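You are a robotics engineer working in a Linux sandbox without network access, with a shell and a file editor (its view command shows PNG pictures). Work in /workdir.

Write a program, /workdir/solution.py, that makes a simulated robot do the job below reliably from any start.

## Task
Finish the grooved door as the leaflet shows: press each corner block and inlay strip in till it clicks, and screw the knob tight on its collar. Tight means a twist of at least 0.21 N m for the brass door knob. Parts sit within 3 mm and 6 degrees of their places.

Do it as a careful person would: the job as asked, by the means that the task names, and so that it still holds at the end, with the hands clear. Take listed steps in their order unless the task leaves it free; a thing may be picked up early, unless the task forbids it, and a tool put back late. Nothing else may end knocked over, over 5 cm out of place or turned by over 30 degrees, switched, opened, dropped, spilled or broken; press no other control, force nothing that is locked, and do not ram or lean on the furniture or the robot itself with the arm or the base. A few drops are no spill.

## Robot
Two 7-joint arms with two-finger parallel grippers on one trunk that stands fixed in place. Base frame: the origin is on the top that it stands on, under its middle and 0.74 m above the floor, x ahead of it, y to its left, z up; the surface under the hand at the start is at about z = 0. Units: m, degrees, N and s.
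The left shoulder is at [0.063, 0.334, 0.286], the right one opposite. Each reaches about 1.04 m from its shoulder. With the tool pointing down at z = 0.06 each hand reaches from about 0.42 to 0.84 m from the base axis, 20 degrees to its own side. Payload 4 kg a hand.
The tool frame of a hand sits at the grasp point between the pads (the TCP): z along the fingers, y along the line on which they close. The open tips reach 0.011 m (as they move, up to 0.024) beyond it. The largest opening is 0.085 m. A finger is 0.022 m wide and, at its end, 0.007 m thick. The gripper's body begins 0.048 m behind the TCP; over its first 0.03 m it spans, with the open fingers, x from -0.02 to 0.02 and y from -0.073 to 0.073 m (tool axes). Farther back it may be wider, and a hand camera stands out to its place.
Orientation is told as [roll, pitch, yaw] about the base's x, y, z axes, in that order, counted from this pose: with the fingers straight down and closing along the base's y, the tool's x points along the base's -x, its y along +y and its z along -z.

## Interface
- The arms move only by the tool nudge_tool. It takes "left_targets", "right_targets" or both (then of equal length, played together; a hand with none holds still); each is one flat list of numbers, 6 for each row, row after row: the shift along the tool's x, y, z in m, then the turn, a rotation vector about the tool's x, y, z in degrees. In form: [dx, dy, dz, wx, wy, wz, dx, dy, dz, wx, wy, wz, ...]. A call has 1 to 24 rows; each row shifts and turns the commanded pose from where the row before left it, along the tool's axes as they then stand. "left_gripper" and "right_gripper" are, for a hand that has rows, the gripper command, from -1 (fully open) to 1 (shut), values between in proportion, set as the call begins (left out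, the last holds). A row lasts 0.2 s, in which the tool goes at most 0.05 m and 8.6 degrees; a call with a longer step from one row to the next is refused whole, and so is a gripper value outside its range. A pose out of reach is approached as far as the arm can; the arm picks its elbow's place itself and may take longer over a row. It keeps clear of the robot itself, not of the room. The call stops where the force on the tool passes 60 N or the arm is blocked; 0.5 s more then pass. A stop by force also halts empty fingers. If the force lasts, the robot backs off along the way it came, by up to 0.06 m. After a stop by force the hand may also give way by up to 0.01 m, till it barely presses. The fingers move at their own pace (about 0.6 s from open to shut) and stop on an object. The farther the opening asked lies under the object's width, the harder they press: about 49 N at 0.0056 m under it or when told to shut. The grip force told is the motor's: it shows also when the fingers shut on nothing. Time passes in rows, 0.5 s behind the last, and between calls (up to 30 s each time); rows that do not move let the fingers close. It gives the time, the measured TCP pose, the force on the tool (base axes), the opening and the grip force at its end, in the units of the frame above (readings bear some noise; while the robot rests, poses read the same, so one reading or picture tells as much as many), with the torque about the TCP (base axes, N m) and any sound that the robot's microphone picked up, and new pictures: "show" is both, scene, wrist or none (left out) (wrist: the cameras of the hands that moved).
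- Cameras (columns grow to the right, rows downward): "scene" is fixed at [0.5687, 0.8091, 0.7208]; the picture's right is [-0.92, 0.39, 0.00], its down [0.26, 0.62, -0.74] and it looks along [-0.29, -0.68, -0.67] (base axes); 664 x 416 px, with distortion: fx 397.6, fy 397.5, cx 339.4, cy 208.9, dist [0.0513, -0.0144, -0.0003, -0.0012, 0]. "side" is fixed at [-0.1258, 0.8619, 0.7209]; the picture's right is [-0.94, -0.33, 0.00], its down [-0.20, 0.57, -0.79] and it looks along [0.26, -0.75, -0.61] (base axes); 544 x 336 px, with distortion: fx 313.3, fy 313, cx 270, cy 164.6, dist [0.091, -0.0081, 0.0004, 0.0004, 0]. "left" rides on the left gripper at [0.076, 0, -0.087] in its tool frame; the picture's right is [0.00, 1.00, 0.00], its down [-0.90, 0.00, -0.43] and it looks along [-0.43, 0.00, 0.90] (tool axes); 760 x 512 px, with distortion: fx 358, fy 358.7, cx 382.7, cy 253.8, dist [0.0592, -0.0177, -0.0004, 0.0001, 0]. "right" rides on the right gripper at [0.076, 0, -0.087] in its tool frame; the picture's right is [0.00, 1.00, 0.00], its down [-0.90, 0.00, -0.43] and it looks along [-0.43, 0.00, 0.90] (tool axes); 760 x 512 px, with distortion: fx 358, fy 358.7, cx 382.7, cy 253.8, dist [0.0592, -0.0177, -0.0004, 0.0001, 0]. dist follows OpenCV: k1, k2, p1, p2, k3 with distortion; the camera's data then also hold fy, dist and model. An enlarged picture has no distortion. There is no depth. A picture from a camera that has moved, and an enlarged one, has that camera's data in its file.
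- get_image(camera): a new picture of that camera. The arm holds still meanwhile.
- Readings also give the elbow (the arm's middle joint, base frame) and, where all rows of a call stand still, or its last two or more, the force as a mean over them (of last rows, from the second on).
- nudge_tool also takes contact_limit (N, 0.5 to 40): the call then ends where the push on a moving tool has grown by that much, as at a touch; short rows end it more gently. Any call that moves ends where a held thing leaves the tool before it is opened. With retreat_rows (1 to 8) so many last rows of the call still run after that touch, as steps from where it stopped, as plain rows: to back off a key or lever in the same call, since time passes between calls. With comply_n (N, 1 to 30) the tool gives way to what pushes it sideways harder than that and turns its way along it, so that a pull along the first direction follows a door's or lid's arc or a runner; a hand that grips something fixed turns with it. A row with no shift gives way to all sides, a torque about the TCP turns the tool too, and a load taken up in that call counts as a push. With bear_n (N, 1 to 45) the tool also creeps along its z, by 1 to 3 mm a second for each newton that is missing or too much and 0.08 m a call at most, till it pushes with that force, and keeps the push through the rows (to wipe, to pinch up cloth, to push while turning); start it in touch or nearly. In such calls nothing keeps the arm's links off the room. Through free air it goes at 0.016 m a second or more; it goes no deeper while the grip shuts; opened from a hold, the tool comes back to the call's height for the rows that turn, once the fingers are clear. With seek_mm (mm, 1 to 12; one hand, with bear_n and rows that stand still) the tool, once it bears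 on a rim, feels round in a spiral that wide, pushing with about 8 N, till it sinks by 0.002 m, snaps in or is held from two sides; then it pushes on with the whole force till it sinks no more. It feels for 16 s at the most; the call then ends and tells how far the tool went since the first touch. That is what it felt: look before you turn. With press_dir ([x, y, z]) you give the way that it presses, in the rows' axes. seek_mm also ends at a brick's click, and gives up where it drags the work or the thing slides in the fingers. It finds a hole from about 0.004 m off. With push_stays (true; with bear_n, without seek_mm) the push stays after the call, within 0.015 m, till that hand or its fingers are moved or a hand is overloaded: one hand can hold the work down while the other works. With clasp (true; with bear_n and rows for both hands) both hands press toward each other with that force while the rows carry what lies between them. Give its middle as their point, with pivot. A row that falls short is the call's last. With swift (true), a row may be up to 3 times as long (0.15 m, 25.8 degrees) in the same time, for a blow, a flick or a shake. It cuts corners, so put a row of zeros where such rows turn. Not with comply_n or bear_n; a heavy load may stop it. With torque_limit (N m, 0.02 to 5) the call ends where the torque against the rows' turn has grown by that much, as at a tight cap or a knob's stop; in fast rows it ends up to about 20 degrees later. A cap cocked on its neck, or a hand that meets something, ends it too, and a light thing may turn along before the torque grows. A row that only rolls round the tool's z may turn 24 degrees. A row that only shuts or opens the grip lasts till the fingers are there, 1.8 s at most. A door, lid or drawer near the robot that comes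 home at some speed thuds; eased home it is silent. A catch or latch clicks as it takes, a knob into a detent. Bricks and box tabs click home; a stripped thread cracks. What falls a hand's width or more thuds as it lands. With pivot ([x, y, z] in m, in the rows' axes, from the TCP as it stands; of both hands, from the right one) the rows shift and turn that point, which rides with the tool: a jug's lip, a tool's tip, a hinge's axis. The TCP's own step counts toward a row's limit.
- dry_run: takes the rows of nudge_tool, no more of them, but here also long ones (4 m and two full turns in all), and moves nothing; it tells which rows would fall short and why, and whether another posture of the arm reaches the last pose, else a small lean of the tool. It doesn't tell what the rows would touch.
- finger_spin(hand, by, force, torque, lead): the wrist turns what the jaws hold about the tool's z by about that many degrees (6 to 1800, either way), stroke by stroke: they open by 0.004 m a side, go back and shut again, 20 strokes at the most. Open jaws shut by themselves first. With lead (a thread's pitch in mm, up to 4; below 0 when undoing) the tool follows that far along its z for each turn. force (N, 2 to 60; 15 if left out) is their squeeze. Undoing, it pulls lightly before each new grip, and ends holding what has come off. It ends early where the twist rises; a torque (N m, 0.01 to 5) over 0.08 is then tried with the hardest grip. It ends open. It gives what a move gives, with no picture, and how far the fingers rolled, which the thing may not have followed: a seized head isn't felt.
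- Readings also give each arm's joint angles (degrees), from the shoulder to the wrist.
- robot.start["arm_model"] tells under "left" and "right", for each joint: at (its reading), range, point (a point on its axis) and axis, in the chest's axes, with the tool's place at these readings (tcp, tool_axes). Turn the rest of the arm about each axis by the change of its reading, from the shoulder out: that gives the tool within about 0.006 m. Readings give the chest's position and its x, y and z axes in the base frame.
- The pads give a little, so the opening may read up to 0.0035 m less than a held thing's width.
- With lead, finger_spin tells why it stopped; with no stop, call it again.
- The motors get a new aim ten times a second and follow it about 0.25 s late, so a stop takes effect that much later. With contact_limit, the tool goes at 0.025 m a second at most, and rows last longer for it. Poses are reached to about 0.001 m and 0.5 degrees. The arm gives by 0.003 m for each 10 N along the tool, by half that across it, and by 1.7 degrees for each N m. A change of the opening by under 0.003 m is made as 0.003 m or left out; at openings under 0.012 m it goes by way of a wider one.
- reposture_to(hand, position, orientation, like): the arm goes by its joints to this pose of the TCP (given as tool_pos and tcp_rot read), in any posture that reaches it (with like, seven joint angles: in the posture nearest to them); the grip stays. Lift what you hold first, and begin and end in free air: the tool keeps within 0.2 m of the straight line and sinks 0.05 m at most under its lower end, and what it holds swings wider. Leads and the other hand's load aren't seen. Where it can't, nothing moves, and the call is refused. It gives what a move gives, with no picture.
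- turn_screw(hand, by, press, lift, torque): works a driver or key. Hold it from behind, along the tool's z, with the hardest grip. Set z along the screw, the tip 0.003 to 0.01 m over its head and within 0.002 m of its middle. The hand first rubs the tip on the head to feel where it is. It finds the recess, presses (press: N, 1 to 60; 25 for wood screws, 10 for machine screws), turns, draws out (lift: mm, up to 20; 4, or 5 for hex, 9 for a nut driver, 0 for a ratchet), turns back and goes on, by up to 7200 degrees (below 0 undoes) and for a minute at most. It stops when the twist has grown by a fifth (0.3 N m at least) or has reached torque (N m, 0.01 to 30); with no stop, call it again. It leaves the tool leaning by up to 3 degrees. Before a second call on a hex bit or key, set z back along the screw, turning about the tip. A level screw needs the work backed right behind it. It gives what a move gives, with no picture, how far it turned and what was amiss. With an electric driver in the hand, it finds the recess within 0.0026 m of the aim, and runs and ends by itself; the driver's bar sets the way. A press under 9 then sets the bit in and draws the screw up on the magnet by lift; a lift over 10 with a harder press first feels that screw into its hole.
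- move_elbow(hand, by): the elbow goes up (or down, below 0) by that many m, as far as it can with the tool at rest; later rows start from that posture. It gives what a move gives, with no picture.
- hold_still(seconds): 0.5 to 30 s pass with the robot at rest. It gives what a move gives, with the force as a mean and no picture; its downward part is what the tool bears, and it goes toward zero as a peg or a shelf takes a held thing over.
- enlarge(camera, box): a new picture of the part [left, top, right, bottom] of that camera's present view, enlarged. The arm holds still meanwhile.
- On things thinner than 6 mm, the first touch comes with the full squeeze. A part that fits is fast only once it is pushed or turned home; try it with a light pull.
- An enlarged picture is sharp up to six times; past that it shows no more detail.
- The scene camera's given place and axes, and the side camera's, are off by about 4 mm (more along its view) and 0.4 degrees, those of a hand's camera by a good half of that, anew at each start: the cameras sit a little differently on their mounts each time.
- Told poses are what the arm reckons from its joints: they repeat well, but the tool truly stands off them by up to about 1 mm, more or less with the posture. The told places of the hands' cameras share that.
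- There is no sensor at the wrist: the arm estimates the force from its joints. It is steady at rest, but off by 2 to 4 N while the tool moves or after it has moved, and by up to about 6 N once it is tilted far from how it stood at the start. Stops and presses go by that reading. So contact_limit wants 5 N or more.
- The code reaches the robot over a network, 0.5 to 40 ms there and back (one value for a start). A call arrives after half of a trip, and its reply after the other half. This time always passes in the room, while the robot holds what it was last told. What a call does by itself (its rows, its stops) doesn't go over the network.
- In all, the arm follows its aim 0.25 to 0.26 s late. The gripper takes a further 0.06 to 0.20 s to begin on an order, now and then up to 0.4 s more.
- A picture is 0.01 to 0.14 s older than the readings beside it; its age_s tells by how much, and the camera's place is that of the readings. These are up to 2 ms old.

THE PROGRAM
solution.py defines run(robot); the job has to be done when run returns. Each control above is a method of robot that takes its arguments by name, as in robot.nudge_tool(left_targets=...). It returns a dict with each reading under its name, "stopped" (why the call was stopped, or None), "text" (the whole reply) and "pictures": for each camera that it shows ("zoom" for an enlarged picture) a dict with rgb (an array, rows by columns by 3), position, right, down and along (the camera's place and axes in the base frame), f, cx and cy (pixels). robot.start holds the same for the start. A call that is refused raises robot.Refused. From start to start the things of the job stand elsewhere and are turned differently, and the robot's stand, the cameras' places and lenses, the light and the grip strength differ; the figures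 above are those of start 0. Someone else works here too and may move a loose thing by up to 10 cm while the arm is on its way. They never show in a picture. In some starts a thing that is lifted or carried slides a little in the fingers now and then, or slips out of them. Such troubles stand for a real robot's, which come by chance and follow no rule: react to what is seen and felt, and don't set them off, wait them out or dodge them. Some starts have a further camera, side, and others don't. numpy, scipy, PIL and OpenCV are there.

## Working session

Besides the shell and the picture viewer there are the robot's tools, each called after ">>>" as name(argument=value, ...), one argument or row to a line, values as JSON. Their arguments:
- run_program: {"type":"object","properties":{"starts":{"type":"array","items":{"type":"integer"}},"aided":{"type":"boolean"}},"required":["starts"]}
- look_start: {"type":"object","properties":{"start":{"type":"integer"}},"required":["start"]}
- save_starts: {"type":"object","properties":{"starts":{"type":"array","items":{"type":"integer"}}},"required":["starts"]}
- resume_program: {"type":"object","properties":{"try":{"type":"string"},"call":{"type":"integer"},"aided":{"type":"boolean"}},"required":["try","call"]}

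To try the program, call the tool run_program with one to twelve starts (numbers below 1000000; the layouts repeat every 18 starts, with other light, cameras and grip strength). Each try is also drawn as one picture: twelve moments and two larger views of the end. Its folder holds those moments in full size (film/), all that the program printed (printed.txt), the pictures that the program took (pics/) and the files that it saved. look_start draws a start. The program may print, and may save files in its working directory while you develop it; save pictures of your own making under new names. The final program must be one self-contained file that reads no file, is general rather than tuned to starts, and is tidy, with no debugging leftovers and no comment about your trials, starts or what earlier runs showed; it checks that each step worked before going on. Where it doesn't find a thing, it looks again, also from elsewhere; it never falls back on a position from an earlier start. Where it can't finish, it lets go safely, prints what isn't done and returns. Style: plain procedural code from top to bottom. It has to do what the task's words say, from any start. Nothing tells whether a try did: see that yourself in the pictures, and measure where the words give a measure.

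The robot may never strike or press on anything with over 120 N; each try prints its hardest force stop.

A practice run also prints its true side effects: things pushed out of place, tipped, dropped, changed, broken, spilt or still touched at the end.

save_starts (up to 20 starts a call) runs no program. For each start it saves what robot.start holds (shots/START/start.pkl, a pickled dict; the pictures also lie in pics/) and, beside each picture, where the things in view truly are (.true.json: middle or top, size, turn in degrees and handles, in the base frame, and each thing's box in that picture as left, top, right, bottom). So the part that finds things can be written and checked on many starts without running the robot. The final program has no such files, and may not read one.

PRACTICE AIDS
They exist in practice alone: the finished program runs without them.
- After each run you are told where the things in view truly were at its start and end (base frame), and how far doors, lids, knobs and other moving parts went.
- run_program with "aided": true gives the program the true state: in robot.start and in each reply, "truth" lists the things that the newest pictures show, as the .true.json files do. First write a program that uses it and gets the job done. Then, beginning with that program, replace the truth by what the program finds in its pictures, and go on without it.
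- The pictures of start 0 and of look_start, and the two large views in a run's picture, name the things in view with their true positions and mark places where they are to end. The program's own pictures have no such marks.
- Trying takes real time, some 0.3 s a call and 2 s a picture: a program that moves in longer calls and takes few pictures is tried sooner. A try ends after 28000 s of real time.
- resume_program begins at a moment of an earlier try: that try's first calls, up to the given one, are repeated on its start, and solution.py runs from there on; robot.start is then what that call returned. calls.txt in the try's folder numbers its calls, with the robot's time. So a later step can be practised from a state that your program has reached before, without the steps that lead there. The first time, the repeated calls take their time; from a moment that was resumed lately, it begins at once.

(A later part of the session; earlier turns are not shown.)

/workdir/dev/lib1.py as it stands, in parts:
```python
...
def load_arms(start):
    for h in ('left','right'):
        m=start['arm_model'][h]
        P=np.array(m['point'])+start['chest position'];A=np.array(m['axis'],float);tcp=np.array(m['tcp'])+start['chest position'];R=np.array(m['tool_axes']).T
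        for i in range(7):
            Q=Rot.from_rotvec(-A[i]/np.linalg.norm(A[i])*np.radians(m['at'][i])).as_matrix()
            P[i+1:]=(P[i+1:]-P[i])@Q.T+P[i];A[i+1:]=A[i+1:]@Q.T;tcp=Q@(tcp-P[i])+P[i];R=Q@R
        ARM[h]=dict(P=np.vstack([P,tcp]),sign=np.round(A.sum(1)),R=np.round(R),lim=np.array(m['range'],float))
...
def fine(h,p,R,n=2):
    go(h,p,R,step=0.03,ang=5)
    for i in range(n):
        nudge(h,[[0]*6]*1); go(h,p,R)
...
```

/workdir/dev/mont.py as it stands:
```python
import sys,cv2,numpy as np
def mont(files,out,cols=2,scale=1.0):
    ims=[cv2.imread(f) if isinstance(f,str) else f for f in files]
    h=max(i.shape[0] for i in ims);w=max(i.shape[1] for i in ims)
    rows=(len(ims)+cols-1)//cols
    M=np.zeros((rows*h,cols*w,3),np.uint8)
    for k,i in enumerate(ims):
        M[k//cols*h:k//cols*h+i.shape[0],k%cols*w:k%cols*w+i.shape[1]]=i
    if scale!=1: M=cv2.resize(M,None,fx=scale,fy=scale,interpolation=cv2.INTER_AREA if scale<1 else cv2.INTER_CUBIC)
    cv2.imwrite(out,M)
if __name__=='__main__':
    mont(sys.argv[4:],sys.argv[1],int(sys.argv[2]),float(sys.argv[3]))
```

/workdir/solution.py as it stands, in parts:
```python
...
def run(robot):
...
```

```bash
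cd /workdir
mkdir -p dev/src; cat > dev/src/00_head.py <<'E'
"""Finish the grooved door: corner blocks, inlay strips, collar and knob, in the leaflet's order.

Lengths are in metres, angles in degrees and forces in newtons. A pose is a 4x4 matrix in the base frame.
A part's own frame has its origin in the middle of its underside, z up through its head and x along its length.
"""
from itertools import combinations, product
from types import SimpleNamespace

import cv2
import numpy as np
from numpy.linalg import inv, norm
from scipy.spatial import ConvexHull
from scipy.spatial.transform import Rotation

HANDS = ("left", "right")
OTHER = {"left": "right", "right": "left"}
X, Y, Z = np.eye(3)

# What the robot knows at the moment; run() fills it.
S = SimpleNamespace()


class Trouble(Exception):
    """A step did not work out; the caller looks again and tries anew."""


E
cat > dev/src/10_geometry.py <<'E'
# ---------------------------------------------------------------- geometry

def shift(x=0.0, y=0.0, z=0.0):
    pose = np.eye(4)
    pose[:3, 3] = x, y, z
    return pose


def turn(axis, degrees):
    pose = np.eye(4)
    pose[:3, :3] = Rotation.from_rotvec(np.asarray(axis) * degrees, degrees=True).as_matrix()
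    return pose


def twist(step):
    """The pose that a shift and a rotation vector lead to."""
    return shift(*step[:3]) @ turn(np.asarray(step[3:]), 1.0)


def step_between(start, end):
    """The shift and rotation vector from one pose to another, in the axes of the first."""
    change = inv(start) @ end
    return np.r_[change[:3, 3], Rotation.from_matrix(change[:3, :3]).as_rotvec(degrees=True)]


def place(pose, points):
    return np.asarray(points) @ pose[:3, :3].T + pose[:3, 3]


def lean(axis):
    """Angle between a direction and straight up."""
    return np.degrees(np.arccos(np.clip(axis[2], -1, 1)))


def heading(axis):
    return np.degrees(np.arctan2(axis[1], axis[0]))


def stack(*levels):
    """Corners of a solid given as rectangles (z, half length, half width)."""
    return np.array([(sx * hx, sy * hy, z) for z, hx, hy in levels for sx in (-1, 1) for sy in (-1, 1)])


def lathe(*levels, sides=24):
    """Corners of a solid given as circles (z, radius)."""
    angles = np.arange(sides) * 2 * np.pi / sides
    return np.array([(r * np.cos(a), r * np.sin(a), z) for z, r in levels for a in angles])


def box(xs, ys, zs):
    return np.array(list(product(xs, ys, zs)), float)


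def solid(corners):
    """The bounding planes of a convex solid, as rows (outward normal, offset)."""
    planes = ConvexHull(corners).equations
    repeated = np.triu(np.abs(planes[:, None] - planes).max(2) < 1e-6, 1).any(0)
    return planes[~repeated]


def moved(pose, solids):
    return [planes @ inv(pose) for planes in solids]


def distance_to(solids, points):
    """Distance from each point to the nearest solid, never too large, and below zero inside."""
    nearest = np.full(points.shape[:-1], np.inf)
    for planes in solids:
        nearest = np.minimum(nearest, (points @ planes[:, :3].T + planes[:, 3]).max(-1))
    return nearest


def hidden(solids, points, eye, margin=0.0):
    """Which points a solid, grown by the margin, hides from the eye."""
    result = np.zeros(len(points), bool)
    for planes in solids:
        at_point = points @ planes[:, :3].T + planes[:, 3] - margin
        at_eye = planes[:, :3] @ eye + planes[:, 3] - margin
        crossing = at_point / (at_point - at_eye + 1e-12)
        enters = np.where(at_point > 0, np.where(at_eye > 0, 2.0, crossing), 0.0).max(1)
        leaves = np.where((at_point <= 0) & (at_eye > 0), crossing, 1.0).min(1)
        result |= enters < leaves
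    return result


def make_shape(*pieces, lines=(), spacing=0.0015, most=12):
    """A thing made of convex pieces and of lines on upward faces, with sample points along its edges."""
    solids = [solid(corners) for corners in pieces]
    edges = [(np.array(a, float), np.array(b, float), Z, Z) for a, b in lines]
    for corners, planes in zip(pieces, solids):
        touching = np.abs(corners @ planes[:, :3].T + planes[:, 3]) < 1e-7
        for i, j in combinations(range(len(planes)), 2):
            ends = corners[touching[:, i] & touching[:, j]]
            if len(ends) == 2:
                edges.append((ends[0], ends[1], planes[i, :3], planes[j, :3]))
    samples = []
    for a, b, face, next_face in edges:
        count = int(np.clip(norm(b - a) / spacing, 1, most))
        if 0.9 < face @ next_face < 0.9999:
            count = min(count, 3)
        samples += [(a + (b - a) * (k + 0.5) / count, (b - a) / norm(b - a), face, next_face) for k in range(count)]
    points, tangents, faces, next_faces = np.array(samples).transpose(1, 0, 2)
    bend = (faces * next_faces).sum(1)
    corners = np.vstack(pieces) if pieces else points
    return SimpleNamespace(solids=solids, points=points, tangents=tangents, faces=faces, next_faces=next_faces,
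                           smooth=(bend > 0.9) & (bend < 0.9999), corners=corners,
                           middle=(corners.min(0) + corners.max(0)) / 2)


def rectangle(x, y, z, hx, hy):
    corners = [(x - hx, y - hy, z), (x + hx, y - hy, z), (x + hx, y + hy, z), (x - hx, y + hy, z)]
    return list(zip(corners, corners[1:] + corners[:1]))


def circle(z, radius):
    corners = lathe((z, radius), sides=12)
    return list(zip(corners, np.roll(corners, 1, 0)))


E
cat > dev/src/20_things.py <<'E'
# ---------------------------------------------------------------- the things of the job

TENON = 0.006
HEAD_TOP = 0.016
DOOR_TOP = 0.018
BOARD_TOP = 0.012
STUD_TOP = 0.036
STRIP_LENGTH = {"long strip": 0.215, "short strip": 0.111, "brass strip": 0.150}


def inlay_shape(hx, hy, tenon_x, tenon_y):
    """A chamfered head on a chamfered tenon or tongue."""
    head = stack((TENON, hx, hy), (0.014, hx, hy), (HEAD_TOP, hx - 0.002, hy - 0.002))
    tenon = stack((0, tenon_x - 0.0015, tenon_y - 0.0015), (0.0015, tenon_x, tenon_y), (TENON, tenon_x, tenon_y))
    return make_shape(head, tenon)


SHAPES = {kind: inlay_shape(length / 2, 0.006, length / 2 - 0.002, 0.0025) for kind, length in STRIP_LENGTH.items()}
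SHAPES["block"] = inlay_shape(0.012, 0.012, 0.005, 0.005)
SHAPES["collar"] = make_shape(lathe((0, 0.017), (0.008, 0.017)), lines=circle(0.008, 0.0034))
SHAPES["knob"] = make_shape(lathe((0.016, 0.015), (0.026, 0.015), (0.030, 0.011)), lathe((0, 0.008), (0.016, 0.008)))

# Where the parts belong, in the leaflet's order, in the door's frame (on the table under its middle, stud towards -y).
SEATS = ([("block", shift(x, y, DOOR_TOP - TENON)) for y in (-0.12, 0.12) for x in (0.068, -0.068)]
         + [("long strip", shift(x, 0, DOOR_TOP - TENON) @ turn(Z, 90)) for x in (0.068, -0.068)]
         + [("short strip", shift(0, y, DOOR_TOP - TENON)) for y in (-0.12, 0.12)]
         + [("brass strip", shift(0, 0, DOOR_TOP - TENON) @ turn(Z, 90)),
            ("collar", shift(0, -0.16, DOOR_TOP)), ("knob", shift(0, -0.16, DOOR_TOP + 0.008))])

DOOR = make_shape(lines=sum(
    [rectangle(0, 0, DOOR_TOP, 0.108, 0.19), rectangle(0, 0, DOOR_TOP, 0.0027, 0.0732)]
    + [rectangle(x, y, DOOR_TOP, 0.0052, 0.0052) for x in (-0.068, 0.068) for y in (-0.12, 0.12)]
    + [rectangle(x, 0, DOOR_TOP, 0.0027, 0.1057) for x in (-0.068, 0.068)]
    + [rectangle(0, y, DOOR_TOP, 0.0537, 0.0027) for y in (-0.12, 0.12)], []), spacing=0.003, most=30)
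DOOR_SLAB = solid(stack((0, 0.108, 0.19), (DOOR_TOP, 0.108, 0.19)))
CLEATS = [solid(stack((0, 0.124, 0.058), (0.014, 0.124, 0.058))), solid(stack((0, 0.041, 0.206), (0.014, 0.041, 0.206)))]
STUD = solid(lathe((DOOR_TOP, 0.0033), (STUD_TOP, 0.0033), sides=8) + [0, -0.16, 0])
TABLE_X, TABLE_Y = (-0.38, 0.42), (-0.625, 0.625)
TABLE_TOP = np.array([[0, 0, 1.0, 0]])
WALLS = [np.array([[-1.0, 0, 0, TABLE_X[1] + 0.01]]), np.array([[0, 1.0, 0, -TABLE_Y[0] + 0.01]])]

BOARDS = {"short board": make_shape(stack((0, 0.1275, 0.0525), (BOARD_TOP, 0.1275, 0.0525)), spacing=0.005, most=30),
          "long board": make_shape(stack((0, 0.115, 0.065), (BOARD_TOP, 0.115, 0.065)), spacing=0.005, most=30)}

# The leaflet leans back from its lower edge; its frame lies under the middle of that edge.
LEAFLET_FACE = np.array([(0, -0.21, 0.003), (0, 0.21, 0.003), (0.185, 0.21, 0.265), (0.185, -0.21, 0.265)])
LEAFLET = make_shape(lines=list(zip(LEAFLET_FACE, np.roll(LEAFLET_FACE, 1, 0))), spacing=0.005, most=40)
LEAFLET_BODY = solid(np.vstack([LEAFLET_FACE, LEAFLET_FACE * [1, 1, 0], LEAFLET_FACE[2:] + [0.008, 0, 0]]))

# The camera mast between the arms, in the base frame.
MAST = [solid(lathe((0, 0.053), (0.085, 0.053), sides=12)),
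        solid(box((-0.12, 0.079), (-0.028, 0.028), (0.075, 0.105))),
        solid(np.vstack([lathe((0.1, 0.022), sides=8), lathe((0.74, 0.028), sides=8) + [-0.165, 0, 0]])),
        solid(box((-0.2, -0.03), (-0.06, 0.06), (0.72, 0.95)))]

PAD_HALF_WIDTH = 0.011
PAD_LENGTH = 0.0375
WIDEST = 0.0852
CAMERA_MOUNT = shift(0.076, 0, -0.087) @ turn(Y, -25.5) @ turn(Z, 90)


def tip_depth(opening):
    """How far the finger tips reach beyond the TCP."""
    return np.sqrt(0.0575 ** 2 - (opening / 2 - 0.0055) ** 2) - 0.033


def finger_pieces(opening):
    """Corners of both fingers' pads, then of their backs and links, and of the palm, in the tool frame."""
    a, tip = opening / 2, tip_depth(opening)
    pad = box((-PAD_HALF_WIDTH, PAD_HALF_WIDTH), (a, a + 0.007), (tip - PAD_LENGTH, tip))
    back = [(0.009, a + 0.007, tip - 0.004), (0.009, a + 0.013, tip - 0.009), (0.009, a + 0.016, tip - 0.04),
            (0.009, a + 0.007, tip - 0.04)]
    link = [(0.0135, a, tip - 0.039), (0.0135, a + 0.028, tip - 0.036), (0.0135, a + 0.035, tip - 0.045),
            (0.02, a, tip - 0.062), (0.02, 0.065 + a / 4, -0.064), (0.02, 0.005, -0.09), (0.02, 0.05 + a / 2, -0.095)]
    finger = [pad] + [np.vstack([piece, np.array(piece) * [-1, 1, 1]]) for piece in (back, link)]
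    return [piece * [1, side, 1] for piece in finger for side in (1, -1)] + [box((-0.02, 0.02), (-0.04, 0.04), (-0.1, -0.046))]


E
cat > dev/src/50_vision.py <<'E'
# ---------------------------------------------------------------- pictures and fitting shapes to them

def make_view(picture, hand=None):
    """A picture with its camera's pose, ready for measuring."""
    camera = np.eye(4)
    camera[:3] = np.column_stack([picture[key] for key in ("right", "down", "along", "position")])
    camera[:3, :3] = Rotation.from_matrix(camera[:3, :3]).as_matrix()
    rgb = np.asarray(picture["rgb"], np.float32)
    view = SimpleNamespace(rgb=rgb, tone=cv2.GaussianBlur(np.log(rgb + 30), (0, 0), 0.8), camera=camera, hand=hand,
                           focal=np.array([picture["f"], picture.get("fy", picture["f"])]),
                           centre=np.array([picture["cx"], picture["cy"]]),
                           distortion=np.array(picture.get("dist", np.zeros(5)), float), blockers=[])
    if hand:
        view.camera = camera @ S.camera_fix[hand]
        view.tool = tool_pose(hand)
        view.blockers = moved(view.tool, [solid(piece) for piece in finger_pieces(opening_of(hand))])
    view.eye = view.camera[:3, 3]
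    return view


def project(view, points):
    """Pixels and depths of points."""
    local = (points - view.eye) @ view.camera[:3, :3]
    depth = np.maximum(local[..., 2], 1e-3)
    x, y = np.clip(local[..., 0] / depth, -2, 2), np.clip(local[..., 1] / depth, -2, 2)
    k1, k2, p1, p2, _ = view.distortion
    r2 = np.minimum(x * x + y * y, 2.5)
    radial = 1 + k1 * r2 + k2 * r2 * r2
    bent = np.stack([x * radial + 2 * p1 * x * y + p2 * (r2 + 2 * x * x),
                     y * radial + 2 * p2 * x * y + p1 * (r2 + 2 * y * y)], -1)
    return bent * view.focal + view.centre, depth


def in_picture(view, pixels, border=3):
    return ((pixels > border) & (pixels < np.array(view.rgb.shape[1::-1]) - 1 - border)).all(-1)


def sample(image, pixels):
    flat = pixels.reshape(len(pixels), -1, 2).astype(np.float32)
    values = cv2.remap(image, flat, None, cv2.INTER_LINEAR, borderMode=cv2.BORDER_REPLICATE)
    return values.reshape(pixels.shape[:-1] + image.shape[2:])


def visible_edges(shape, pose, view, blockers):
    """Points and directions of the shape's edges that the view can show."""
    eye = place(inv(pose), view.eye)
    sight = eye - shape.points
    front, next_front = (shape.faces * sight).sum(1) > 0, (shape.next_faces * sight).sum(1) > 0
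    points = place(pose, shape.points)
    keep = np.where(shape.smooth, front != next_front, front | next_front) & in_picture(view, project(view, points)[0])
    keep[keep] = ~hidden(shape.solids, shape.points[keep], eye, -5e-5)
    keep[keep] = ~hidden(blockers, points[keep], view.eye, 3e-4)
    return points[keep], shape.tangents[keep] @ pose[:3, :3].T


def nearby_edges(view, points, tangents, reach, count=6):
    """Searches across each model edge for edges in the picture.

    Gives the direction of the search in space, the offsets and strengths of what was found, and a pixel's size.
    """
    pixels, depth = project(view, points)
    along = project(view, points + 1e-4 * tangents)[0] - pixels
    along /= norm(along, axis=1, keepdims=True) + 1e-12
    across = along[:, ::-1] * [-1, 1]
    pixel_size = depth / view.focal[0]
    span = int(np.clip(reach / np.median(pixel_size), 4, 70))
    grid = (pixels[:, None, None] + np.arange(-span, span + 1)[:, None, None] * across[:, None, None]
            + np.array([-3, -1.5, 0, 1.5, 3])[:, None] * along[:, None, None])
    tones = sample(view.tone, grid)
    profile = tones.mean(2)
    slope = norm(profile[:, 2:] - profile[:, :-2], axis=-1) / 2
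    slant = norm(tones[:, 1:-1, -1] - tones[:, 1:-1, 0], axis=-1) / 6
    before, peak, after = slope[:, :-2], slope[:, 1:-1], slope[:, 2:]
    sharpness = np.where((peak > before) & (peak >= after), np.maximum(peak - slant[:, 1:-1], 0), 0)
    offsets = np.arange(2 - span, span - 1) + np.clip((before - after) / (2 * (before - 2 * peak + after) - 1e-9), -1, 1)
    best = np.argsort(-sharpness, 1)[:, :count]
    pad = ((0, 0), (0, count - best.shape[1]))
    sharpness = np.pad(np.take_along_axis(sharpness, best, 1), pad)
    offsets = np.pad(np.take_along_axis(offsets, best, 1), pad) * pixel_size[:, None]
    slope_of_ray = (((pixels - view.centre) / view.focal) * across).sum(1)
    direction = np.c_[across, -slope_of_ray] @ view.camera[:3, :3].T
    return direction, offsets, sharpness ** 2 / (sharpness ** 2 + 0.018 ** 2), pixel_size


def fit(shape, pose, views, spread, blurs, axes=None, blockers=()):
    """Moves a shape until its edges lie on edges in the views.

    spread holds the first guess's uncertainty in shifts along and turns about the axes; blurs are the stages'
    tolerances, from coarse to fine. The result tells the pose, which share of the visible edges was found, and a
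    score that grows with what was found and falls with what was missed.
    """
    axes = np.eye(3) if axes is None else axes[:3, :3]
    spread = np.maximum(np.r_[spread[:3], np.radians(spread[3:])], 1e-7)
    total = np.zeros(6)
    random = np.random.default_rng(0)
    for blur in blurs:
        middle = place(pose, shape.middle)
        found = []
        for view in views:
            points, tangents = visible_edges(shape, pose, view, view.blockers + list(blockers))
            if len(points):
                direction, *rest = nearby_edges(view, points, tangents, 5 * blur)
                found.append((np.c_[direction @ axes, np.cross(points - middle, direction) @ axes], *rest))
        if sum(len(each[0]) for each in found) < 8:
            return SimpleNamespace(pose=pose, share=0.0, score=0.0, count=0)
        lever, offsets, strength, pixel_size = (np.concatenate(each) for each in zip(*found))
        width = np.maximum(blur, 0.7 * pixel_size)[:, None]

        def closeness(expected):
            return strength * np.exp(-0.5 * ((offsets - expected[..., None]) / width) ** 2)

        trials = random.normal(size=(150, 6)) * np.minimum(spread, 2 * blur / (np.abs(lever).max(0) + 1e-9))
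        trials[0] = 0
        merit = closeness(trials @ lever.T).max(-1).sum(1) - (((trials + total) / spread) ** 2).sum(1)
        step = trials[merit.argmax()]
        for _ in range(5):
            weights = closeness(lever @ step) ** 2
            aim = (weights * offsets).sum(1) / (weights.sum(1) + 1e-9)
            trust = np.sqrt(weights.max(1)) / width[:, 0] ** 2
            step = np.linalg.solve(lever.T @ (lever * trust[:, None]) + np.diag(2 / spread ** 2),
                                   lever.T @ (trust * aim) - 2 * total / spread ** 2)
        total += step
        pose = shift(*(middle + axes @ step[:3])) @ turn(axes @ np.degrees(step[3:]), 1.0) @ shift(*-middle) @ pose
    support = closeness(lever @ step).max(-1)
    return SimpleNamespace(pose=pose, share=support.mean(), score=(support - 0.3).sum(), count=len(support))


def plan_picture(view, xs, ys, height, blockers=()):
    """The view redrawn from above on a level grid, and where that drawing is valid."""
    points = np.stack(np.broadcast_arrays(xs[None], ys[:, None], height), -1)
    pixels = project(view, points)[0]
    coarse = points[::4, ::4]
    covered = hidden(view.blockers + list(blockers), coarse.reshape(-1, 3), view.eye, 0.003).reshape(coarse.shape[:2])
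    covered = cv2.dilate(covered.astype(np.uint8), np.ones((2, 2))).repeat(4, 0).repeat(4, 1)[:len(ys), :len(xs)]
    return sample(view.rgb, pixels), in_picture(view, pixels) & (covered == 0)


E
cat > dev/off.py <<'E'
"""offline helpers: load the source parts and saved pictures"""
import glob,pickle,json,os,sys,time
for f in sorted(glob.glob('/workdir/dev/src/*.py')): exec(compile(open(f).read(),f,'exec'),globals())
np.set_printoptions(precision=4,suppress=True,linewidth=170)
sys.path.insert(0,'/workdir/dev')
from mont import mont
def L(f): return pickle.load(open(f,'rb'))
if 'tool_pose' not in globals():
    def tool_pose(h):
        T=shift(*S.reading[h+'_tool_pos']); T[:3,:3]=Rotation.from_euler('xyz',S.reading[h+'_tcp_rot'],degrees=True).as_matrix()@np.diag([-1.,1,-1]); return T
    def opening_of(h): return S.reading[h+'_grip_width']
S.camera_fix={h:np.eye(4) for h in HANDS}
def draw(view,items,scale=1,crop=None,blockers=()):
    im=np.ascontiguousarray(view.rgb[...,::-1]).astype(np.uint8); im=cv2.resize(im,None,fx=scale,fy=scale,interpolation=cv2.INTER_CUBIC)
    for k,(shape,pose) in enumerate(items):
        pts,_=visible_edges(shape,pose,view,view.blockers+list(blockers))
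        for u,v in (project(view,pts)[0]+0.5)*scale-0.5: cv2.circle(im,(int(u*16),int(v*16)),20,[(0,0,255),(0,255,0),(255,0,0),(255,0,255)][k%4],-1,cv2.LINE_AA,4)
    if crop is not None: im=im[int(crop[1]*scale):int(crop[3]*scale),int(crop[0]*scale):int(crop[2]*scale)]
    return im
E
cat > /tmp/a.py <<'E'
exec(open('/workdir/dev/off.py').read())
ims=[]
for s in (0,1,2,3,4,5,6,7):
    d=L(f'/workdir/shots/{s}/start.pkl'); S.reading=d
    for h in HANDS:
        v=make_view(d['pictures'][h],h); v.blockers=[]
        pads=make_shape(*finger_pieces(opening_of(h))[:2])
        t=time.time(); r=fit(pads,v.tool,[v],[.003,.003,.003,.2,.2,.2],[.002,.001,.0005,.00025,.00015],axes=v.tool)
        print(s,h,step_between(v.tool@CAMERA_MOUNT,v.camera)*[1e3,1e3,1e3,1,1,1],step_between(v.tool,r.pose)*[1e3,1e3,1e3,1,1,1],round(r.share,2),r.count,round(time.time()-t,2))
        if s in(0,2) and h=='right': ims.append(draw(v,[(pads,r.pose)],3,(150,290,620,480)))
mont(ims,'/workdir/dev/m.png',1)
E
python3 /tmp/a.py
```

```text
0 left [ 0.133  -0.2235  0.0042 -0.0631 -0.0096  0.0465] [ 0.2388  0.8559 -0.1902  0.0199 -0.0576 -0.0246] 0.53 168 0.03
0 right [ 0.      0.8346 -0.8206 -0.0119  0.0297  0.001 ] [-1.9539 -0.2378 -1.9261  0.0707 -0.07    0.0267] 0.53 168 0.03
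1 left [-0.5157 -0.0616  0.0056  0.0008 -0.0533  0.0532] [ 2.3963 -1.5983 -2.6672  0.004   0.0002  0.1575] 0.51 168 0.03
1 right [-0.321   0.6295 -0.7322  0.0318  0.0476  0.04  ] [-1.2439 -2.6634  0.6437  0.0206 -0.0204  0.0355] 0.49 168 0.03
2 left [ 0.5    -0.1416 -0.3999  0.1418 -0.0276 -0.0512] [ 1.5146 -1.2774 -1.8581  0.1082  0.0468  0.0706] 0.48 168 0.03
2 right [ 0.3323  0.4823 -0.5455  0.097  -0.0043 -0.1119] [ 0.4379  1.0989  2.4897  0.0318 -0.0084  0.1187] 0.48 168 0.02
3 left [-0.6     0.2749  0.3527  0.083  -0.0024 -0.1216] [-0.4861 -2.7226  3.3536  0.0809  0.0232  0.0171] 0.52 168 0.03
3 right [-0.0677  0.9361 -1.1402  0.0805 -0.0376 -0.0532] [ 2.5083 -1.1784 -3.8601  0.1289 -0.0132 -0.0476] 0.51 168 0.03
4 left [ 0.0485  0.9665  0.6483  0.0778 -0.0062  0.0032] [-0.5972  0.8566 -0.364   0.0438  0.0361  0.1189] 0.54 168 0.03
4 right [-0.0143  1.1009 -0.9154  0.0597 -0.0034  0.0461] [ 2.2525  1.4364 -5.7213  0.1046  0.0136 -0.0534] 0.49 168 0.03
5 left [-0.3    -0.2822 -0.0979 -0.0144 -0.0115 -0.081 ] [-0.7982  0.236  -0.5717  0.3855 -0.0444 -0.2288] 0.49 168 0.03
5 right [-0.0681  0.6191 -0.3694  0.019  -0.0136 -0.0805] [-1.1469 -0.5666  1.314   0.0702 -0.0073  0.0591] 0.47 168 0.03
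6 left [-0.3688  0.915   0.2912  0.0189 -0.0559  0.0268] [-2.4488 -0.6453  3.4455  0.1225  0.0081  0.0344] 0.51 168 0.03
6 right [-0.5     0.9438 -0.693   0.0061  0.0018  0.0581] [-0.998  -1.2474 -2.1625  0.0038 -0.0674  0.0851] 0.58 168 0.03
7 left [ 0.1     0.5416  0.2583  0.0394 -0.0535 -0.0819] [ 0.8825 -0.1619 -1.9152  0.0034  0.046   0.0717] 0.44 168 0.03
7 right [ 0.1787  0.7061 -0.5501  0.0254 -0.0071 -0.0421] [ 3.5392 -1.5834 -3.9391 -0.0729  0.0125  0.0691] 0.53 168 0.03
```

View /workdir/dev/m.png

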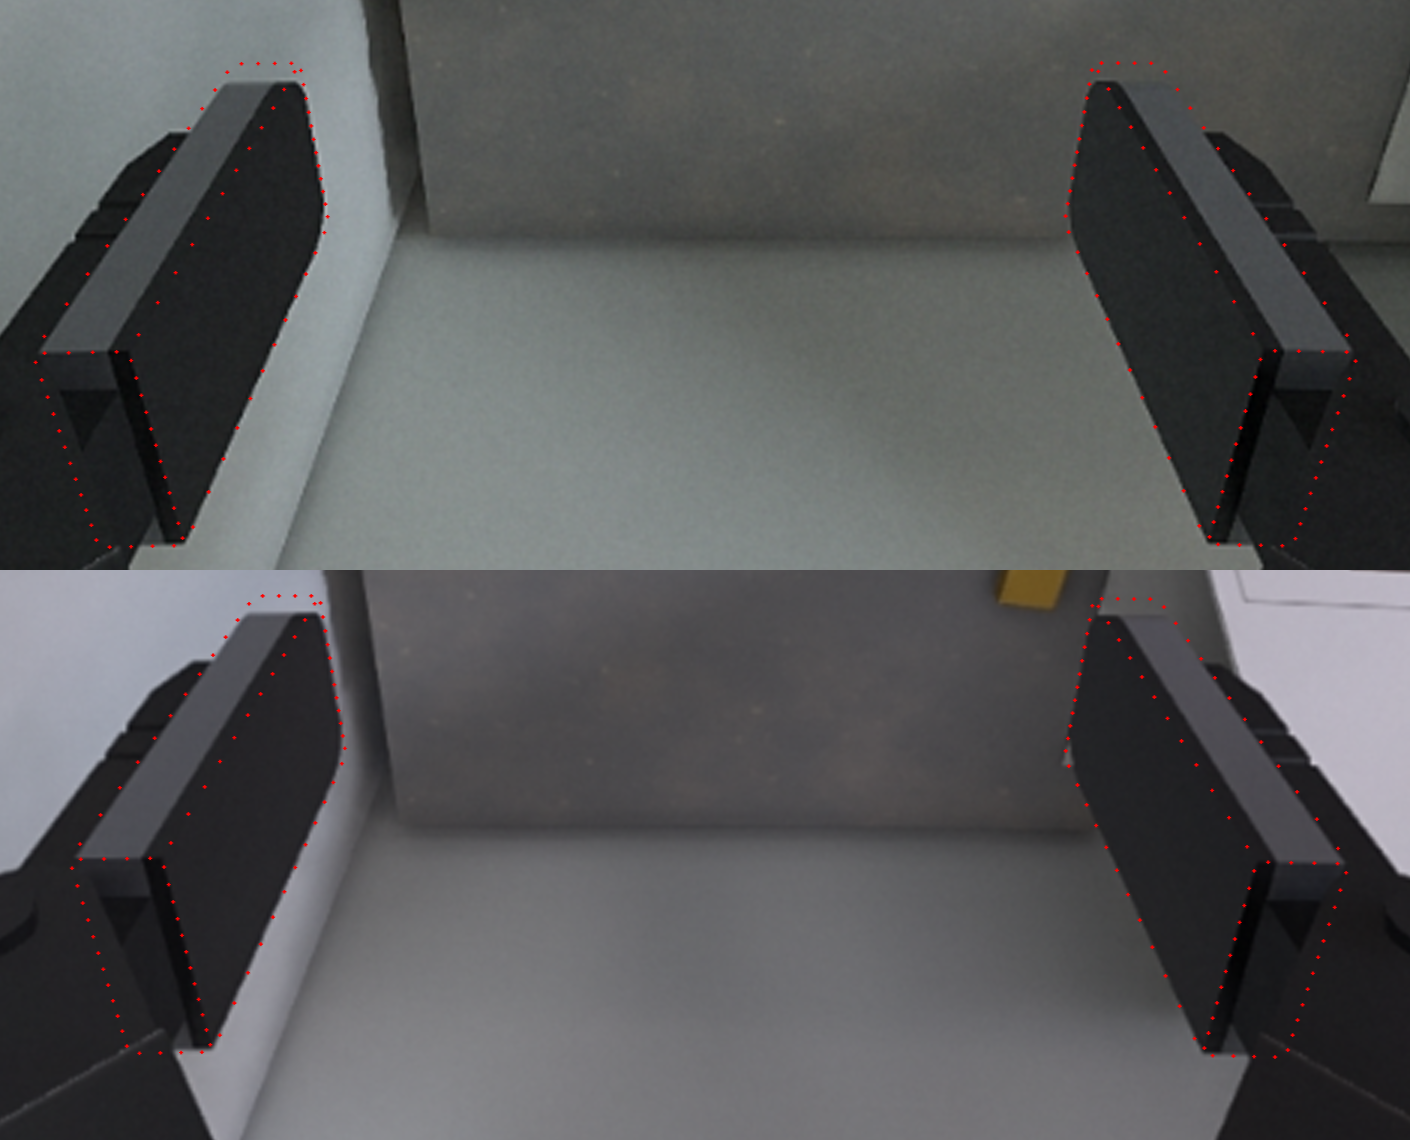

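```bash
cd /workdir; cat > /tmp/a.py <<'E'
exec(open('/workdir/dev/off.py').read())
k=[1e3,1e3,1e3,1,1,1]
V={}
for f in sorted(glob.glob('/workdir/runs/003_start2/*.pkl')):
    n=os.path.basename(f)[:-4]
    if n=='own12': continue
    p=L(f); S.reading=p['state']; v=make_view(p,'right'); V[n]=v
    if '_' not in n or n[0]=='g':
        out=step_between(v.tool@CAMERA_MOUNT,v.camera)*k
        if 'dist' in p:
            b=v.blockers; v.blockers=[]; pads=make_shape(*finger_pieces(opening_of('right'))[:2]); T=v.camera@inv(CAMERA_MOUNT)
            r=fit(pads,T,[v],[.003,.003,.003,.2,.2,.2],[.002,.001,.0005,.00025,.00015],axes=v.tool); v.blockers=b
            print(n,out,step_between(T,r.pose)*k)
D=shift(0.33,0.15,0)
for names in (['door0'],['door0_0','door0_1','door0_2','door0_3'],['door1'],['door2'],['door2_0','door2_1','door2_2','door2_3'],['door3']):
    vs=[V[n] for n in names]
    r=fit(DOOR,D,vs,[.005,.005,.005,1,1,1],[.003,.0015,.0007,.0003,.0002,.0002])
    # camera fix that would put the door at its true place
    fix=inv(vs[0].camera)@D@inv(r.pose)@vs[0].camera
    print(names[0],step_between(D,r.pose)*k,round(r.share,2),r.count,'fix',step_between(np.eye(4),fix)*k)
E
python3 /tmp/a.py
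```

```text
door0 [-0.0274  0.1231 -0.6444  0.095  -0.0324 -0.0796] [ 0.5468  0.736   3.0872 -0.101   0.013   0.1315]
door1 [ 0.0324  0.4042 -0.6634  0.0931  0.1085 -0.0589] [ 0.5193  0.7409  3.0819 -0.0772  0.0078  0.143 ]
door2 [-0.075   0.6206 -0.5967 -0.124   0.0267 -0.0696] [ 0.5622  0.7133  3.0691 -0.0805  0.0093  0.1514]
door3 [ 0.0341  0.1465 -0.7707 -0.0516 -0.14   -0.1124] [ 0.5329  0.7049  3.0701 -0.0078  0.0116  0.1598]
g_12 [0.0581 1.0374 0.2895 0.0389 0.0835 0.1152] [ 0.6324  0.701   3.0494 -0.0826  0.0727  0.1448]
g_mid [0.0581 1.0374 0.2895 0.0389 0.0835 0.1152] [ 0.6413  0.7015  3.0597 -0.0938  0.0825  0.147 ]
g_open [0.1159 0.8376 0.3885 0.0221 0.036  0.101 ] [ 0.6312  0.697   3.0547 -0.0853  0.074   0.1415]
g_side [0.0581 1.0374 0.2895 0.0389 0.0835 0.1152] [ 0.6128  0.6968  3.0361 -0.0757  0.0464  0.1245]
leaf1 [ 0.0192  0.876  -0.3968  0.1464  0.0613  0.0324] [ 0.5869  0.7312  3.0517 -0.0777  0.0213  0.1657]
mast1 [-0.0385  0.5249 -0.4145 -0.0405  0.0992 -0.0008] [ 0.6024  0.7166  3.042  -0.0703  0.0166  0.1685]
mast2 [ 0.2477  0.9838 -0.427   0.0702  0.0659  0.0052] [ 0.5322  0.7006  3.1158 -0.0898  0.0274  0.0794]
wall1 [-0.0323  0.3725 -0.6727 -0.0531 -0.0653 -0.0934] [ 0.6105  0.726   3.0523 -0.0755  0.0134  0.1338]
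wall2 [ 0.0463  0.3351 -0.6889  0.0797 -0.0499 -0.1167] [ 0.5439  0.7146  3.0462 -0.0521 -0.025   0.1946]
door0 [-2.8348  0.533  -1.4823 -0.025   0.1975 -0.0832] 0.86 428 fix [-0.7168  1.8581 -1.2204 -0.1977  0.0321 -0.0804]
door0_0 [-2.5332  0.7384 -1.4055 -0.0274  0.1816 -0.1025] 0.79 584 fix [-0.9441  1.6396 -1.1701 -0.1818  0.0363 -0.0994]
door1 [-1.8155 -1.9715 -1.5383 -0.1106  0.1284 -0.0956] 0.89 436 fix [-1.1396  1.4991 -1.3575 -0.1098 -0.1185 -0.1084]
door2 [ 0.7283 -0.849  -1.5548 -0.0602  0.0365 -0.0757] 0.93 424 fix [-0.5495  1.0818 -1.476   0.0368 -0.0525 -0.0811]
door2_0 [ 0.5024 -0.9386 -1.4718 -0.1027  0.0125 -0.0534] 0.86 578 fix [-0.3914  0.7147 -1.4174  0.0128 -0.0969 -0.0631]
door3 [-0.317   2.0765 -1.2642 -0.0378  0.0688 -0.0803] 0.91 437 fix [-0.0992  2.3979 -1.059   0.0379  0.0761 -0.0734]
```

```bash
cd /workdir
python3 - <<'E'
f='dev/src/50_vision.py'; s=open(f).read()
s=s.replace('centre=np.array([picture["cx"], picture["cy"]]),','centre=np.array([picture["cx"], picture["cy"]]) - 0.5,')
s=s.replace('''        view.camera = camera @ S.camera_fix[hand]
        view.tool = tool_pose(hand)
''','''        view.tool = tool_pose(hand)
        view.camera = view.tool @ S.mount[hand]
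''')
open(f,'w').write(s)
f='dev/off.py'; s=open(f).read()
s=s.replace("S.camera_fix={h:np.eye(4) for h in HANDS}","S.mount={h:CAMERA_MOUNT for h in HANDS}")
open(f,'w').write(s)
E
cat > /tmp/a.py <<'E'
exec(open('/workdir/dev/off.py').read())
k=[1e3,1e3,1e3,1,1,1]
def pads(w,inner,rub,met,ln,ch,hw):
    a=w/2+inner*1e-3;T=tip_depth(w);ch*=1e-3;hw*=1e-3
    prof=[(-hw,T-ln*1e-3),(hw,T-ln*1e-3),(hw,T-ch),(hw-ch,T),(ch-hw,T),(-hw,T-ch)]
    P=[np.array([(x,s*y,z) for x,z in prof for y in ys]) for s in(1,-1) for ys in((a,a+rub*1e-3),(a+rub*1e-3,a+met*1e-3))]
    return make_shape(*P)
sets=[]
d=L('/workdir/shots/2/start.pkl'); S.reading=d; v=make_view(d['pictures']['left'],'left'); v.blockers=[]
p=L('/workdir/runs/003_start2/own12.pkl'); S.reading=p['state']; v2=make_view(p,'left'); v2.blockers=[]; w2=opening_of('left')
sets=[(v,0.0852),(v2,w2)]
for s in (0,3,4,6):
    d=L(f'/workdir/shots/{s}/start.pkl'); S.reading=d; v=make_view(d['pictures']['right'],'right'); v.blockers=[]; sets.append((v,0.0852))
def ev(x,show=False):
    tot=0
    for v,w in sets:
        r=fit(pads(w,*x),v.tool,[v],[.003,.003,.003,.01,.01,.01],[.002,.001,.0005,.00025,.0001],axes=v.tool); tot+=r.share
        if show: print(w,step_between(v.tool,r.pose)*k,r.share)
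    return tot
x=np.array([0,1.3,6.5,37.5,2,11.]);best=ev(x)
for st in (0.4,0.2,0.1):
  for rep in range(2):
    for i in range(1,6):
        for sg in(1,-1):
            while True:
                y=x.copy();y[i]+=sg*st;e=ev(y)
                if e>best: x,best=y,e
                else: break
  print(x,best)
ev(x,True)
ims=[]
for v,w in sets[:2]:
    sh=pads(w,*x);r=fit(sh,v.tool,[v],[.003,.003,.003,.01,.01,.01],[.002,.001,.0005,.00025,.0001],axes=v.tool); ims.append(draw(v,[(sh,r.pose)],2.5,(150,280,620,470)))
mont(ims,'/workdir/dev/m.png',1)
E
python3 /tmp/a.py
```

```text
[ 0.   1.3  6.5 37.5  2.  11. ] 4.156005646364267
[ 0.   1.5  6.5 37.3  2.  11. ] 4.428707806459097
[ 0.   1.5  6.6 37.2  2.1 10.9] 4.478244953627881
0.0852 [ 0.8628 -1.652  -1.9254  0.001  -0.0008  0.0001] 0.7647807445298384
0.0104 [ 1.1842 -1.567  -2.3556  0.0011  0.0002  0.0005] 0.6601263151970126
0.0852 [-1.4845 -0.1695 -1.1839  0.0009 -0.0008 -0.0006] 0.7724294923477879
0.0852 [ 2.9675 -0.9386 -3.0481  0.0017 -0.0004 -0.0017] 0.7578593044703452
0.0852 [ 2.7221  1.6243 -4.7898  0.0039 -0.0005 -0.0036] 0.728472861735407
0.0852 [-0.2826 -0.59   -1.6373 -0.0001 -0.0006  0.0002] 0.7945762353474892
```

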